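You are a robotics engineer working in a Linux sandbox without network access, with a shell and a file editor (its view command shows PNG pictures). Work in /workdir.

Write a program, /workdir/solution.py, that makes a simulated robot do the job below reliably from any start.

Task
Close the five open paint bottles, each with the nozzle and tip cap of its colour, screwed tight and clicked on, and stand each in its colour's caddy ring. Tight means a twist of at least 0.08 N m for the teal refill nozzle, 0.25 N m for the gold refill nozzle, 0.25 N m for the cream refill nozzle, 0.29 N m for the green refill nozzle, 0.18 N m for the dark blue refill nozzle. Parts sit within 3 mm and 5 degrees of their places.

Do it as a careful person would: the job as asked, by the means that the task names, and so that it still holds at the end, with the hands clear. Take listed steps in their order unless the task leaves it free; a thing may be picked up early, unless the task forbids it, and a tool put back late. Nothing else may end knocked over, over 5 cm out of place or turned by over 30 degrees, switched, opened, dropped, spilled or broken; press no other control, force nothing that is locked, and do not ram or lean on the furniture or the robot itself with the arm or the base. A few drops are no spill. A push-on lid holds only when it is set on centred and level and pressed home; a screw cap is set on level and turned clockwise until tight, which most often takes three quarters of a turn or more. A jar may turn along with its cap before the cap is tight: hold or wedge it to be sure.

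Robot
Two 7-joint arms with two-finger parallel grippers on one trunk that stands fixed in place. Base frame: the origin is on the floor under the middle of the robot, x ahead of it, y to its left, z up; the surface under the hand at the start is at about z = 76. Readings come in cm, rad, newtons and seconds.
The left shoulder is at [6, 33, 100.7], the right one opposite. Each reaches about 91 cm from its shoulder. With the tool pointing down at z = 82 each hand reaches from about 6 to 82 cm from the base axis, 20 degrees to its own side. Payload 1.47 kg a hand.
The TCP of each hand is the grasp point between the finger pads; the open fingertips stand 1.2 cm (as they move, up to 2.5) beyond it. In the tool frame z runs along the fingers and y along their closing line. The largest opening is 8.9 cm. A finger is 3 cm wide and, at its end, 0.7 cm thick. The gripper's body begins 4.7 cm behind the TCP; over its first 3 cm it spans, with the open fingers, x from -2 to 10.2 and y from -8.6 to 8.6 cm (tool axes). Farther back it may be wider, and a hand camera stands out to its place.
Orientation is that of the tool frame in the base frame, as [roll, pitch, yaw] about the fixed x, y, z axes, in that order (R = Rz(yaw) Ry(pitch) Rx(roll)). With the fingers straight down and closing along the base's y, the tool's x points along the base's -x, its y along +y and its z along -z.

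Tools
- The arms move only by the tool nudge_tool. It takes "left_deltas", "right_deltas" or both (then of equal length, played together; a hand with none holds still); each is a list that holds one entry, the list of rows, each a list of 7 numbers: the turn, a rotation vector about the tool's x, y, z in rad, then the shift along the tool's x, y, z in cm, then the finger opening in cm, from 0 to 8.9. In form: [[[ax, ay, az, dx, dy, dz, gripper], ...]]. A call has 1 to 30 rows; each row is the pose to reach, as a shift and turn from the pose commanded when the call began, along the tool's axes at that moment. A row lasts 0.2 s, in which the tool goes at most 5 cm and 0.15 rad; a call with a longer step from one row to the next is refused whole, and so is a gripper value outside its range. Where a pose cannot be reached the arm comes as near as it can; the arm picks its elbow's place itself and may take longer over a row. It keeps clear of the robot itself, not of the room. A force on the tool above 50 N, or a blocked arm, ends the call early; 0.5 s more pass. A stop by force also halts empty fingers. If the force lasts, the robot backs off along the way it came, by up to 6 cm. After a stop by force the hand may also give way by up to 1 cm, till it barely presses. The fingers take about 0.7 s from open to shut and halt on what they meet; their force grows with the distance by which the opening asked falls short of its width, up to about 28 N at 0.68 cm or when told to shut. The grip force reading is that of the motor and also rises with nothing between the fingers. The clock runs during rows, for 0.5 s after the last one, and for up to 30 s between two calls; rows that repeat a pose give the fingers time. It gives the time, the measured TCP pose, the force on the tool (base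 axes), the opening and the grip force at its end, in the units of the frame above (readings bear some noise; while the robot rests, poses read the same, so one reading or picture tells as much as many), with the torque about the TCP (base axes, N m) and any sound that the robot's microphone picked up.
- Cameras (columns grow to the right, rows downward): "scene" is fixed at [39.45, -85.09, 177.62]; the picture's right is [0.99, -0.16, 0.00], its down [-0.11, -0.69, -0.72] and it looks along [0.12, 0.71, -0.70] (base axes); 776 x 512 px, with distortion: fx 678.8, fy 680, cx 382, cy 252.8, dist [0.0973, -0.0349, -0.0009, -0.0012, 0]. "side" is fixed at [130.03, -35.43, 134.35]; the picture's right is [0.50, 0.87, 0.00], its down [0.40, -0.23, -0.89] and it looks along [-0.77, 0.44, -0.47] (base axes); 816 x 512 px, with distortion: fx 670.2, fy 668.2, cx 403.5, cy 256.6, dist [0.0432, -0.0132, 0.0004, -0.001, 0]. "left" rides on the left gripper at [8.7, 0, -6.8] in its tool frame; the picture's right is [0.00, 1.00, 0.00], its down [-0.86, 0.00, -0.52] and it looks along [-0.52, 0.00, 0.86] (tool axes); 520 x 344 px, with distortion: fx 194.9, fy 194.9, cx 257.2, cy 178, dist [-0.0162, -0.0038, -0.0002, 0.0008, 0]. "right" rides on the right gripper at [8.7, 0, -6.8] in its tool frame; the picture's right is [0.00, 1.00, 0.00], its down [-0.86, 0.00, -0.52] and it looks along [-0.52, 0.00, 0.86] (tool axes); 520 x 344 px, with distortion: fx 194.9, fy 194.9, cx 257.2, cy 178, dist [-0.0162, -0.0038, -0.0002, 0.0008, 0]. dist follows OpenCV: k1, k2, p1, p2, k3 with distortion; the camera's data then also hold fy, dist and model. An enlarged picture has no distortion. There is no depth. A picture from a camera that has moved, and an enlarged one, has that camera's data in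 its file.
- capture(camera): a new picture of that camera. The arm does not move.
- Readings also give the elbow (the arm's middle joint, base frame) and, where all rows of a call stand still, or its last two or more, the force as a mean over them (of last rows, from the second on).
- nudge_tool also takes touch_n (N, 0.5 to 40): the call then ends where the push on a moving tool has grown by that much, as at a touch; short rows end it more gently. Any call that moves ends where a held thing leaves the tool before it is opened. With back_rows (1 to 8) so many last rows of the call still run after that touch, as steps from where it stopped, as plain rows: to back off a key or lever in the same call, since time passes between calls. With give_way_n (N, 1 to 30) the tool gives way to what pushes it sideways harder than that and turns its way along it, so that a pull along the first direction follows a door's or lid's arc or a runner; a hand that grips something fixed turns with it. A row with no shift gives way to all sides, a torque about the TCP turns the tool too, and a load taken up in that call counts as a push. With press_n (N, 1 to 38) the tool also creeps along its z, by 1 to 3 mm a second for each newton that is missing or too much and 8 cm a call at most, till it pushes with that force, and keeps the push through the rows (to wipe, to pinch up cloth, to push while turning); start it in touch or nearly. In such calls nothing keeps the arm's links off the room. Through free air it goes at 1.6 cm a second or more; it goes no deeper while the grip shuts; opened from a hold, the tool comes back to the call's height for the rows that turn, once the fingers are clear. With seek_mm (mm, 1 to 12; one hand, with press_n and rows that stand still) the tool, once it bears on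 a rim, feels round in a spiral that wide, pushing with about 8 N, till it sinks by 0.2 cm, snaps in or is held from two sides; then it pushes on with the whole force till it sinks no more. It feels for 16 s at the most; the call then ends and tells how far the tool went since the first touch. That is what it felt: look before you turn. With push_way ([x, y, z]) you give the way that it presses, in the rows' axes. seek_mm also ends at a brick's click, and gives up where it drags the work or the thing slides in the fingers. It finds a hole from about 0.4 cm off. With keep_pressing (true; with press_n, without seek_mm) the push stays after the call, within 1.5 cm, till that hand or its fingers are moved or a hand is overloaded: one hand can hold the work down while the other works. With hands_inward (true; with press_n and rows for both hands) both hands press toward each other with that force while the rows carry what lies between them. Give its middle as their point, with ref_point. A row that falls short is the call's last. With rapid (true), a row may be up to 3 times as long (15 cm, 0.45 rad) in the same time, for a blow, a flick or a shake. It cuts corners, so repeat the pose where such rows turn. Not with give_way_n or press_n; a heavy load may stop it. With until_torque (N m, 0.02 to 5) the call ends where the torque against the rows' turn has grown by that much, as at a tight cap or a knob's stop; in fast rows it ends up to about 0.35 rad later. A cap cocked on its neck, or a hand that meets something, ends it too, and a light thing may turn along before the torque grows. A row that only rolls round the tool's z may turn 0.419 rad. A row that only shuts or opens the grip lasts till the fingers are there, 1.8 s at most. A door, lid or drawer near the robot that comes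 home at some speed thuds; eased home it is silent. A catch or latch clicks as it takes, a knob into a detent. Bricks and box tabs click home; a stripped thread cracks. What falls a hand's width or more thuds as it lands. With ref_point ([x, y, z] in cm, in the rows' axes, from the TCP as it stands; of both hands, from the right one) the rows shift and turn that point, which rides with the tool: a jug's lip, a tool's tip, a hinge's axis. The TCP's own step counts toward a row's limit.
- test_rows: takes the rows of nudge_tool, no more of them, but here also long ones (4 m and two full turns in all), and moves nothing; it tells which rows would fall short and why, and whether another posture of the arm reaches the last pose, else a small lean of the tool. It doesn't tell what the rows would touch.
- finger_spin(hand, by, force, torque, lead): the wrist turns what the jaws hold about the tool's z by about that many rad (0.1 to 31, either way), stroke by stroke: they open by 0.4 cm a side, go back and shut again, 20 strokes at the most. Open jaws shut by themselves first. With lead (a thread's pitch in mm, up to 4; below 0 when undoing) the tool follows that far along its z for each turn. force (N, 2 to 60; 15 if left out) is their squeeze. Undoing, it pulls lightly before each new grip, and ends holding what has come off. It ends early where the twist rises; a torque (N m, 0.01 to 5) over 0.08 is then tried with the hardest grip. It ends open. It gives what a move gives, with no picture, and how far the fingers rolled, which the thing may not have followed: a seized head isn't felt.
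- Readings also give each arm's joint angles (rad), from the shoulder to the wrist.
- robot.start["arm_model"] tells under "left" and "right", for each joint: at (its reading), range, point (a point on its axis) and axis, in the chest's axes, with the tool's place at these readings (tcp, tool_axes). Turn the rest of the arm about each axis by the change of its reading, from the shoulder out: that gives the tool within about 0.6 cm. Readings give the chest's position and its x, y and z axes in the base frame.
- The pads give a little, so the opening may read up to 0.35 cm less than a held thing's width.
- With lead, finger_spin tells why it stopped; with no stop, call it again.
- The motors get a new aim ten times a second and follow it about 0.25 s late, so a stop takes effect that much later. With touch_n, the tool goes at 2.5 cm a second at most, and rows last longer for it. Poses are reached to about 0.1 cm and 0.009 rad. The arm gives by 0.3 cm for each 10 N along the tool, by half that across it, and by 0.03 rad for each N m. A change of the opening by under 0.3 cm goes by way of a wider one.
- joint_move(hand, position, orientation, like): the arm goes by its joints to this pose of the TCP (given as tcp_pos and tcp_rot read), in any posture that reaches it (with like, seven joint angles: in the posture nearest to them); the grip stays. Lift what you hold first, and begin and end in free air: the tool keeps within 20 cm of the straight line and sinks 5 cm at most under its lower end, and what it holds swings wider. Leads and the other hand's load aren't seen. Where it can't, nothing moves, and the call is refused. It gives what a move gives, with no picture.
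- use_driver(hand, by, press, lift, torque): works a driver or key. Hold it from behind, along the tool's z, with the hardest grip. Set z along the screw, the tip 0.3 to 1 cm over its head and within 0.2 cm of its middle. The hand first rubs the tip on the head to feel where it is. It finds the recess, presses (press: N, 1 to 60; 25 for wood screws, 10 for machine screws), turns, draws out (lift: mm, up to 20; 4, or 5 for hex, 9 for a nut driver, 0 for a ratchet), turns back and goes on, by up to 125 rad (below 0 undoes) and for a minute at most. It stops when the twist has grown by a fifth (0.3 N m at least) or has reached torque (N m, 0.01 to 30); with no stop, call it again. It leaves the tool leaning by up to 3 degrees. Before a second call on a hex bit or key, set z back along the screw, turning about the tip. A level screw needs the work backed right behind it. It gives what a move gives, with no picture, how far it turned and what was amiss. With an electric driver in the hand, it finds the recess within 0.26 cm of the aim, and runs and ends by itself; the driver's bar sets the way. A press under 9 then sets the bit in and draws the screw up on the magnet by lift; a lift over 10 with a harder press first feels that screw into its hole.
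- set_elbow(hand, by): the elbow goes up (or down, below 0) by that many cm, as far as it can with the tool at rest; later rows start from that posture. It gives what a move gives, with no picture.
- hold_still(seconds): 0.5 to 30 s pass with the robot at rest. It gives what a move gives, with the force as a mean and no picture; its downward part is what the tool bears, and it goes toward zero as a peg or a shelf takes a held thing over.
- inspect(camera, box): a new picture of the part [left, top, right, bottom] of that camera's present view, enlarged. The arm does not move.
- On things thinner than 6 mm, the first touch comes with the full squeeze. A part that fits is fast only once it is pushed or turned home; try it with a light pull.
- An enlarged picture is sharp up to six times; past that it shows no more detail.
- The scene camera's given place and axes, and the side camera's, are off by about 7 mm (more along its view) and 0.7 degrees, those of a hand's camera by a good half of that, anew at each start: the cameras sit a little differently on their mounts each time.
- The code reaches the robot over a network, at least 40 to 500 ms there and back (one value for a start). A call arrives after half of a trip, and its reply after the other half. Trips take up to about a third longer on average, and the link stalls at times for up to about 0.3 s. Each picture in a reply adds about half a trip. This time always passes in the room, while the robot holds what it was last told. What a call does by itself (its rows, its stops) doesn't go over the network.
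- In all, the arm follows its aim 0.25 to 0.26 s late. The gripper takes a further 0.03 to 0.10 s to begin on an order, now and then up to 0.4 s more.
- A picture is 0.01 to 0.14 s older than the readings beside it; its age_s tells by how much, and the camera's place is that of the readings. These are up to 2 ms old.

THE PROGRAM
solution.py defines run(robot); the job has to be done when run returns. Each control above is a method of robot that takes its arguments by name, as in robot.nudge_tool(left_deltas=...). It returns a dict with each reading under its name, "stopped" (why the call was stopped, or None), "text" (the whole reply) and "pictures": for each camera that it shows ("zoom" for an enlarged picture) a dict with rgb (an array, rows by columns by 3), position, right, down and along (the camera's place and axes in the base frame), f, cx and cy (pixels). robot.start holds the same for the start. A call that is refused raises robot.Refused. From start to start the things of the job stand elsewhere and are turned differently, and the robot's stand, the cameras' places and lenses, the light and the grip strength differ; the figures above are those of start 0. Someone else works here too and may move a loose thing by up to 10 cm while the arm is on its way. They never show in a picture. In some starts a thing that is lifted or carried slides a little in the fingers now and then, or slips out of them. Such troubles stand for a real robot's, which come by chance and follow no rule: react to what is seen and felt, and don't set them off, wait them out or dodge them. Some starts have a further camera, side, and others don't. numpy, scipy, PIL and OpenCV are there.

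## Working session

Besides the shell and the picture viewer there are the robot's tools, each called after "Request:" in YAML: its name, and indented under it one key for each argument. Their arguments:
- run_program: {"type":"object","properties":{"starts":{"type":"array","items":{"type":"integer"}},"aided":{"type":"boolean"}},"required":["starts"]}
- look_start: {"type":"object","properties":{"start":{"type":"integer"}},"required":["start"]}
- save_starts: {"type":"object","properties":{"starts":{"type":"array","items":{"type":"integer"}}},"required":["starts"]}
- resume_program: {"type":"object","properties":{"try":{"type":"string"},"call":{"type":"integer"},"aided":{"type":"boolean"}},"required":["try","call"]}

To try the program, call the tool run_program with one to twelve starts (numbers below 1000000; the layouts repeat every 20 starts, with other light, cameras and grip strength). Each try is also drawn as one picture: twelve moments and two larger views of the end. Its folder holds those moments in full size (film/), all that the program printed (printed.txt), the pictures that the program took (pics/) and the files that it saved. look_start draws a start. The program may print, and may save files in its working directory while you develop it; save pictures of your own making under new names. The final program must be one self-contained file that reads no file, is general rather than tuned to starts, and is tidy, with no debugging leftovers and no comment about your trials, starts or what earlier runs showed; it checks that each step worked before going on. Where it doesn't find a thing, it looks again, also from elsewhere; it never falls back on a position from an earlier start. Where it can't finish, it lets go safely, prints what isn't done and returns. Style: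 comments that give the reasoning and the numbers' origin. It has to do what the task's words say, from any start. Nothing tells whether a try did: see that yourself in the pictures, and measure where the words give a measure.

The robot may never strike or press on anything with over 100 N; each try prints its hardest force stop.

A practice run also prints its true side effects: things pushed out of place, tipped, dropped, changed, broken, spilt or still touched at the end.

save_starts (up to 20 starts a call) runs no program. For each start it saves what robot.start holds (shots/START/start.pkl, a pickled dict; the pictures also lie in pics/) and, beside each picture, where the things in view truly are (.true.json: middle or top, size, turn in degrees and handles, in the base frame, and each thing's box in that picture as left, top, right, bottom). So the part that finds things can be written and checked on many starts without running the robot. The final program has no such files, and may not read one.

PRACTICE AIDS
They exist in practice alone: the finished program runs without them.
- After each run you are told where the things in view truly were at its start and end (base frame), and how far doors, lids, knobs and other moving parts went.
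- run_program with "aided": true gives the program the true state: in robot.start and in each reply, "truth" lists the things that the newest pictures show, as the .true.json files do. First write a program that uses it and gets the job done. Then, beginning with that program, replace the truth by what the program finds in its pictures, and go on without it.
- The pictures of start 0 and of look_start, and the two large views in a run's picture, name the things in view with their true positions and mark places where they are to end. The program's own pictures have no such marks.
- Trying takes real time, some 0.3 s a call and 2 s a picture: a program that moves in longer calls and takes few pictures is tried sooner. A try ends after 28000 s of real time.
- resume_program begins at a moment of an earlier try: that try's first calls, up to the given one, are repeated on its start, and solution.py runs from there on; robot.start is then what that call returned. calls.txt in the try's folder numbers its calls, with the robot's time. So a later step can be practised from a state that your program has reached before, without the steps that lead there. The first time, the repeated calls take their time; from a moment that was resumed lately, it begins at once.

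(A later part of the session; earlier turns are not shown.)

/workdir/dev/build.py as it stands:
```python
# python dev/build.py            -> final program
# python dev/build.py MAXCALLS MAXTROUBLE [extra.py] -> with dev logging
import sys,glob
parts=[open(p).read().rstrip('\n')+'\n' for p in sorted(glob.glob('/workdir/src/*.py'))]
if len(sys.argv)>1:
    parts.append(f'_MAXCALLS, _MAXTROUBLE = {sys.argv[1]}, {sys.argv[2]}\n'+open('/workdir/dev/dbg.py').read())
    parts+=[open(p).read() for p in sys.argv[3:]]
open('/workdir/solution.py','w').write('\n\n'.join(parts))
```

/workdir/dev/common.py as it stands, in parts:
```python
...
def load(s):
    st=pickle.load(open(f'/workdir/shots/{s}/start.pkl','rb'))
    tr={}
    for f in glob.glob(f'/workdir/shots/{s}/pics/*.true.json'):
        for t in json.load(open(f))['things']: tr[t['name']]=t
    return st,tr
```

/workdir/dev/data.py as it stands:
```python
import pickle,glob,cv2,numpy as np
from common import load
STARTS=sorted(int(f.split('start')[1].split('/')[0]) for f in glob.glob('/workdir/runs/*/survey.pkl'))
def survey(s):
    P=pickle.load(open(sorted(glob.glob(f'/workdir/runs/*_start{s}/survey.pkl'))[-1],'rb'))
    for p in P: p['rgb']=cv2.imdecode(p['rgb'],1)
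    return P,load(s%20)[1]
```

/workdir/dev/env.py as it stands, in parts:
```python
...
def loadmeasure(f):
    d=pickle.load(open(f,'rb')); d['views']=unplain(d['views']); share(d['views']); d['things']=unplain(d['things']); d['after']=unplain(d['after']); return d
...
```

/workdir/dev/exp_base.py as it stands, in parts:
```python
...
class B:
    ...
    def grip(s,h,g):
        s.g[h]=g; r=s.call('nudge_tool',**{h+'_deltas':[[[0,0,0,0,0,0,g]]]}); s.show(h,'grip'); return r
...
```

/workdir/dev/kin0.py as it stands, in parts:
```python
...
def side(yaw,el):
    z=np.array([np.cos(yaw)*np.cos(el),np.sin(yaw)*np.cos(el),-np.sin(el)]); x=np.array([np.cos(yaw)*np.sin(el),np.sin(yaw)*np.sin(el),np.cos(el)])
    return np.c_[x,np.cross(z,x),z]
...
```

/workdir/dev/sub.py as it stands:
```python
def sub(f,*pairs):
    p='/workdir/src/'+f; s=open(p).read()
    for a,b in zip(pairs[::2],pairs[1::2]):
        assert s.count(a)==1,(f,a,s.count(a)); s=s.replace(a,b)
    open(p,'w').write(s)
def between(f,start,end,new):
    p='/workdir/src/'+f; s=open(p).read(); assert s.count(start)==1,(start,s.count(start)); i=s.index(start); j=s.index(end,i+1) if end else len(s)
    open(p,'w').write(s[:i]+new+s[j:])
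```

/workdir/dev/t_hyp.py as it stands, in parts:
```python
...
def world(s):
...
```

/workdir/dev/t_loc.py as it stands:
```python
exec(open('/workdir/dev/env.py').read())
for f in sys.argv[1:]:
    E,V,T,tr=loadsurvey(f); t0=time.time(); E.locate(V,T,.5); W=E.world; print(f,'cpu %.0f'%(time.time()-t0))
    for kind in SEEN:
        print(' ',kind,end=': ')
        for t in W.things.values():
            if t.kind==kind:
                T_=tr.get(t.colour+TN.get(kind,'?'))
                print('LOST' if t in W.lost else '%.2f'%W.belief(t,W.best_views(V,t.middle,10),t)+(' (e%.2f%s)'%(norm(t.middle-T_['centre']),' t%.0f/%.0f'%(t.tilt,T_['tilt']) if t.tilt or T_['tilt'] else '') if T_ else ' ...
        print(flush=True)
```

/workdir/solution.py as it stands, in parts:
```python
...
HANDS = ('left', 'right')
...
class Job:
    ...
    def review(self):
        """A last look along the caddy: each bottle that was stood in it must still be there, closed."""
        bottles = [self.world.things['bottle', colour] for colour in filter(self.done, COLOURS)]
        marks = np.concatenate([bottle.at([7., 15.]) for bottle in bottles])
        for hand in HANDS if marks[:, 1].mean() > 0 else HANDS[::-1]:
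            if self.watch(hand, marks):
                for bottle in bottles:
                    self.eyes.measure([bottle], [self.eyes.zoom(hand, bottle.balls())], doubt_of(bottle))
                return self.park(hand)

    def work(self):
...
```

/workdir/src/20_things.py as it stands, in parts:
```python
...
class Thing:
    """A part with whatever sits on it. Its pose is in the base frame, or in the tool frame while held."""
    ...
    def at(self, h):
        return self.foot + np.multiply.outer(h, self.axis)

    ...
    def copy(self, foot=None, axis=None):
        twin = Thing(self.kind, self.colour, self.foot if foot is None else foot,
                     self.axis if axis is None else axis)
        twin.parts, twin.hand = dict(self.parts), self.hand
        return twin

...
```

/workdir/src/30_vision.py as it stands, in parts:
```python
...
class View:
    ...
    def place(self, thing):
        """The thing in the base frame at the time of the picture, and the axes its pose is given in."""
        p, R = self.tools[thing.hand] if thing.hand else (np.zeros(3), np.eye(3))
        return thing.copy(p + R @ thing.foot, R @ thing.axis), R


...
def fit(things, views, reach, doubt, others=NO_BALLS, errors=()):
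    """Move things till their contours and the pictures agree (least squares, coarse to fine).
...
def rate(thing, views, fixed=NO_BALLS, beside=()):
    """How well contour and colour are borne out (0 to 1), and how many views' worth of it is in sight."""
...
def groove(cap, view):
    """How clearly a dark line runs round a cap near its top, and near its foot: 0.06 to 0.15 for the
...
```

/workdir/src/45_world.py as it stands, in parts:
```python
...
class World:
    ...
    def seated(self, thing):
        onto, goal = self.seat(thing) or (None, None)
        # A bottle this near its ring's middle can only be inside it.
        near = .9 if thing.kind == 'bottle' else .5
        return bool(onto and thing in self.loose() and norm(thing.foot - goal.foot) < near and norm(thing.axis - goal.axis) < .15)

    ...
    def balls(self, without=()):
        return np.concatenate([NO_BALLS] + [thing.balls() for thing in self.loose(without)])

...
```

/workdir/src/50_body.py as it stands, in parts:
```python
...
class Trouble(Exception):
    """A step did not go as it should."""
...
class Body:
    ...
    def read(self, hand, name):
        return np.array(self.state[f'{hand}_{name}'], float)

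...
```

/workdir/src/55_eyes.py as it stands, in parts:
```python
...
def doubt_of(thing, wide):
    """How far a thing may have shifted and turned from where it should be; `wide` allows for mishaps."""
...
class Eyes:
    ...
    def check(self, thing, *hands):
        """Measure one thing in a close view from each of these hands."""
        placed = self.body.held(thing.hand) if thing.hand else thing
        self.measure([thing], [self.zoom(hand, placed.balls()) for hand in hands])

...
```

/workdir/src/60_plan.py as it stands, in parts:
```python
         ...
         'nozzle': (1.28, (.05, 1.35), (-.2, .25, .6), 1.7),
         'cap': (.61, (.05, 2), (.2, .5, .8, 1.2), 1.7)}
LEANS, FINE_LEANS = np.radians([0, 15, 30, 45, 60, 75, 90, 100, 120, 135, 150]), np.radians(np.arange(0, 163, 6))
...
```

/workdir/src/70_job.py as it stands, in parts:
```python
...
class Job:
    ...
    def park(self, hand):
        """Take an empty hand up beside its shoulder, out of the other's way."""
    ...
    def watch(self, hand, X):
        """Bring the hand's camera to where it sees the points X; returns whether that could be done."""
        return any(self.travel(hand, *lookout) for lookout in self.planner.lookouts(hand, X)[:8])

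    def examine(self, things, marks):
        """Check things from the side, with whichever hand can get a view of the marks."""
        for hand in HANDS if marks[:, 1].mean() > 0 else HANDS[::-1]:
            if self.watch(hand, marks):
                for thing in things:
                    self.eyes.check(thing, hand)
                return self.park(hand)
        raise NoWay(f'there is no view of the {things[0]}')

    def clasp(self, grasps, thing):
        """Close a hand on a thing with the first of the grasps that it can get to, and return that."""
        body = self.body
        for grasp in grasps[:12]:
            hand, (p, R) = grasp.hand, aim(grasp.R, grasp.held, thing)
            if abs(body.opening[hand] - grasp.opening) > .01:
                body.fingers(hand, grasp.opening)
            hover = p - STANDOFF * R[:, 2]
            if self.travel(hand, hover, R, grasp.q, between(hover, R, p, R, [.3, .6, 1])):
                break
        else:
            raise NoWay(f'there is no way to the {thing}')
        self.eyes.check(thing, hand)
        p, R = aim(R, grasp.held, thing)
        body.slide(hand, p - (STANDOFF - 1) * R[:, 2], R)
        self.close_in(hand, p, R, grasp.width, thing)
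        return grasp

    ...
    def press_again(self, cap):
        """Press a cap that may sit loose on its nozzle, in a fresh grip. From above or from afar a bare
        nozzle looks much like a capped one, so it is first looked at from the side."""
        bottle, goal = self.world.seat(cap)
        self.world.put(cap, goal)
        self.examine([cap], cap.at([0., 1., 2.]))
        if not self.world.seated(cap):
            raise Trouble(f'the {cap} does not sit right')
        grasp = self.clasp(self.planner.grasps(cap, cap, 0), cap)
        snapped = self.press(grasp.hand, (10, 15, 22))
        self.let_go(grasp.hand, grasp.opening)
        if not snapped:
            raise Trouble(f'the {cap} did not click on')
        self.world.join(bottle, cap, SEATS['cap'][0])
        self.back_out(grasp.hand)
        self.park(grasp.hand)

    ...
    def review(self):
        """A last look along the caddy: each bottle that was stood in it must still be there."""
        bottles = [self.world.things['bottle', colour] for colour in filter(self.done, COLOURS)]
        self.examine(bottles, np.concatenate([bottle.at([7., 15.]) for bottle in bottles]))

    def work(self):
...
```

```bash
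cd /workdir; export OMP_NUM_THREADS=1 OPENBLAS_NUM_THREADS=1; cat > /tmp/a.py <<'E'
exec(open('/workdir/dev/env.py').read())
R={'bare':[],'on':[]}
for run in sorted(glob.glob('/workdir/runs/014*')):
    last=None
    for f in sorted(glob.glob(run+'/m/*.pkl')):
        d=pickle.load(open(f,'rb'))
        if d['things'][0]['kind']!='cap' or len(d['views'])!=2: continue
        d=loadmeasure(f); th=d['after']; V=d['views'][1:]
        if len(th)>1:
            if V[0].place(th[0])[0].foot[2]-th[1].foot[2]<16.5 or V[0].hand==th[0].hand: continue
            key='bare'; cap=Thing('cap',th[0].colour,th[1].at(13.7)); O=np.r_[d['others'],th[1].balls()]
        else: key='on'; cap=th[0]; O=d['others']
        r=[]
        for wide in (0,1):
            p=cap.copy(); fit([p],V,[.35,1][wide],doubt_of(p,wide),O); r.append(((2-wide)*(rate(p,V,O)[0]+.03),rate(p,V,O)[0],max(groove(p,V[0]))))
        R[key].append((cap.colour[:2],)+max(r)[1:])
for k in R:
    print(k)
    for c in 'te go cr gr da'.split(): print('  ',c,*['%d/%d'%(100*a,1000*g) for cc,a,g in R[k] if cc==c])
E
python /tmp/a.py
```

```text
bare
   te 9/11 7/41 7/45 8/43 5/5 27/23 7/12 32/27 11/37 0/10 7/7 7/11 18/38
   go 14/71 24/17 6/5 5/86 5/69 6/68 18/5 18/9 8/14 7/4 8/3 7/2 6/86 7/5 5/55 10/25 10/28 5/86
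   cr 19/7 6/6 6/3 23/45 24/12 9/25 20/8
   gr 6/27 11/89 16/37 11/87 28/29 25/58 11/92 5/92 5/84 21/46 8/25 30/23
   da 24/12 9/14 17/19 11/25 22/16 5/17 16/14 11/43 10/12 17/36 7/54 9/45
on
   te 55/117 49/135 57/132 58/33 60/110 58/142 58/113 62/149 62/141
   go 56/105 48/111 60/148 59/64 55/149 56/122 58/103
   cr 58/149 55/104 51/136 45/149 33/138 58/143 56/149
   gr 60/132 36/103 46/89 46/73 57/137 57/45 52/149 51/129 59/123
   da 53/101 53/60 65/135 50/55 7/80 54/60 31/24 49/134 55/30
```

```bash
cd /workdir; export OMP_NUM_THREADS=1 OPENBLAS_NUM_THREADS=1; cat > /tmp/e.py <<'E'
exec(open('/workdir/dev/sub.py').read())
sub('60_plan.py',"(.2, .5, .8, 1.2), 1.7)","(.5, .8, 1.2), 1.7)")
sub('70_job.py','''        """Press a cap that may sit loose on its nozzle, in a fresh grip. From above or from afar a bare
        nozzle looks much like a capped one, so it is first looked at from the side."""
''','''        """Press a cap that may sit loose on its nozzle, in a fresh grip. A bare nozzle can look much
        like a capped one, but the fingers tell: its tip is less than half as thick."""
''','''        self.examine([cap], cap.at([0., 1., 2.]))
        if not self.world.seated(cap):
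            raise Trouble(f'the {cap} does not sit right')
''','','''        self.examine(bottles, np.concatenate([bottle.at([7., 15.]) for bottle in bottles]))
''','''        marks = np.concatenate([bottle.at([7., 15.]) for bottle in bottles])
        for hand in HANDS if marks[:, 1].mean() > 0 else HANDS[::-1]:
            if self.watch(hand, marks):
                for bottle in bottles:
                    self.eyes.check(bottle, hand)
                return self.park(hand)
''')
between('70_job.py','    def examine(','    def clasp','')
E
python /tmp/e.py; R=runs/014_start; (python dev/t_loc.py ${R}202/survey83.pkl ${R}203/survey82.pkl ${R}212/survey84.pkl ${R}201/survey826.pkl > /tmp/o0 2>&1 &  python dev/t_loc.py ${R}201/survey83.pkl ${R}206/survey389.pkl ${R}210/survey241.pkl ${R}210/survey370.pkl > /tmp/o1 2>&1; wait); cat /tmp/o0 /tmp/o1 | grep -v ring
```

```text
runs/014_start202/survey83.pkl cpu 99
  bottle: 1.74 (e0.20)  1.88 (e0.22)  2.21 (e0.26)  1.94 (e0.06)  2.09 (e0.24 t90/90)  
  nozzle: 1.80 (e0.22)  1.12 (e0.11 t110/111)  1.41 (e0.13)  1.61 (e0.12)  1.59 (e0.19)  
  cap: 1.76 (e0.14)  1.62 (e0.17)  1.25 (e0.18)  1.75 (e0.19)  1.60 (e0.15)  
runs/014_start203/survey82.pkl cpu 113
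  bottle: 1.54 (e0.22)  1.93 (e0.53)  1.82 (e0.31)  1.94 (e0.20)  1.62 (e0.30)  
  nozzle: 1.50 (e0.10)  1.75 (e0.19)  1.55 (e0.34 t111/111)  1.58 (e0.11)  1.82 (e0.07)  
  cap: 1.76 (e0.04)  1.58 (e0.15)  1.18 (e0.12)  1.77 (e0.16)  0.91 (e0.04)  
runs/014_start212/survey84.pkl cpu 52
  bottle: 1.87 (e0.17)  1.59 (e0.19)  1.79 (e0.19)  1.84 (e0.24)  1.87 (e0.03)  
  nozzle: 1.58 (e0.21)  1.63 (e0.11)  1.38 (e0.09 t112/111)  1.81 (e0.19)  1.68 (e0.15)  
  cap: 1.77 (e0.08)  1.61 (e0.16)  1.39 (e0.19)  1.81 (e0.03)  1.39 (e0.18)  
runs/014_start201/survey826.pkl cpu 37
  bottle: 1.93 (e0.14)  1.76 (e0.07)  1.43 (e0.15)  2.00 (e0.12)  1.26 (e0.14)  
  nozzle: 1.59 (e0.13)  
  cap: 1.63 (e0.15 t90/90)  1.81 (e0.13)  
runs/014_start201/survey83.pkl cpu 68
  bottle: 1.85 (e0.07)  3.01 (e0.11 t90/90)  2.05 (e0.15)  2.07 (e0.05)  1.73 (e0.07)  
  nozzle: 1.58 (e0.07)  1.80 (e0.13)  1.56 (e0.12)  1.51 (e0.09)  1.68 (e0.07)  
  cap: 1.74 (e0.08)  1.65 (e0.04)  0.62 (e0.09)  1.79 (e0.05)  1.61 (e0.07)  
runs/014_start206/survey389.pkl cpu 60
  bottle: 1.96 (e0.07)  1.32 (e0.11)  2.15 (e0.18)  2.94 (e0.24 t90/90)  1.36 (e0.15)  
  nozzle: 1.65 (e0.12)  1.51 (e0.20)  1.65 (e0.02)  
  cap: 1.63 (e0.13)  1.52 (e0.06)  1.85 (e0.10)  0.72 (e0.17 t3/0)  
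runs/014_start210/survey241.pkl cpu 97
  bottle: 1.91 (e0.13)  1.42 (e0.21)  2.01 (e0.17)  1.50 (e0.04)  1.54 (e0.06)  
  nozzle: 1.16 (e0.07)  1.32 (e0.15)  1.35 (e0.04)  1.34 (e0.13)  
  cap: 1.08 (e0.06)  0.72 (e0.06)  0.92 (e0.11)  1.40 (e0.14 t90/88)  0.71 (e0.07 t89/88)  
runs/014_start210/survey370.pkl cpu 116
  bottle: 1.76 (e0.20)  1.47 (e0.22)  1.75 (e0.18)  1.44 (e0.06)  1.53 (e0.05)  
  nozzle: 1.43 (e0.08)  1.42 (e0.11)  1.60 (e0.09)  1.60 (e0.16)  
  cap: 1.50 (e0.08)  1.02 (e0.10)  1.33 (e0.14)  0.88 (e0.67 t90/180)  1.13 (e0.10 t89/88)  
```

```bash
cd /workdir; export OMP_NUM_THREADS=1 OPENBLAS_NUM_THREADS=1; (TB=1 python dev/mock.py 3 10 > /tmp/o0 2>&1 & TB=1 python dev/mock.py 14 17 > /tmp/o1 2>&1; wait); cat /tmp/o0 /tmp/o1 | sed 's/\[ */[/g; s/\. *\]/]/g; s/\.  */ /g' | cut -c1-260 | grep -v "^  .*@.*@.*@.*@" ; grep -ho "..C:[lr] c[0-9.]* lean[-0-9]* dip[0-9]* h[0-9.]*" /tmp/o0 /tmp/o1 | tr '\n' ';'
```

```text
layout 3 done [True, True, True, True, True] calls 538 sim t 1283 loaded swings 2 cpu 117
layout 10 done [True, True, True, True, True] calls 516 sim t 1211 loaded swings 0 cpu 106
  goB:l c0.6 lean-15 dip15 h8.2 #0 @[70 30]  goN:r c2.6 lean90 dip21 h0.8 #0 @[67 -42]gold: there is no way to carry the gold nozzle on.
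   TB ['work', 'do', 'fit_on', 'carry']
layout 14 done [True, True, True, True, True] calls 560 sim t 1327 loaded swings 1 cpu 109
layout 17 done [True, True, True, True, True] calls 508 sim t 1199 loaded swings 2 cpu 94
grC:r c1.8 lean15 dip15 h3.6;teC:r c2.1 lean-30 dip30 h3.8;daC:l c2.5 lean-30 dip30 h3.8;crC:r c2.0 lean-30 dip30 h3.8;goC:l c1.7 lean0 dip0 h3.3;grC:r c1.8 lean0 dip0 h3.3;daC:r c5.3 lean-60 dip28 h0.5;teC:r c2.2 lean-15 dip15 h3.6;goC:r c3.8 lean-45 dip45 h3.7;crC:r c2.1 lean0 dip0 h3.3;grC:r c1.9 lean0 dip0 h3.3;daC:r c2.2 lean-30 dip30 h3.8;teC:r c2.1 lean-30 dip30 h3.8;crC:r c2.4 lean-30 dip30 h3.8;goC:l c1.9 lean0 dip0 h3.3;grC:r c2.1 lean0 dip0 h3.3;teC:r c2.1 lean-30 dip30 h3.8;daC:r c1.6 lean0 dip0 h3.3;crC:l c2.6 lean-30 dip30 h3.8;goC:l c1.8 lean0 dip0 h3.3;
```

```bash
cd /workdir; python dev/build.py 2200 0; python -c "import ast;ast.parse(open('solution.py').read())"
```

```text
(no output)
```

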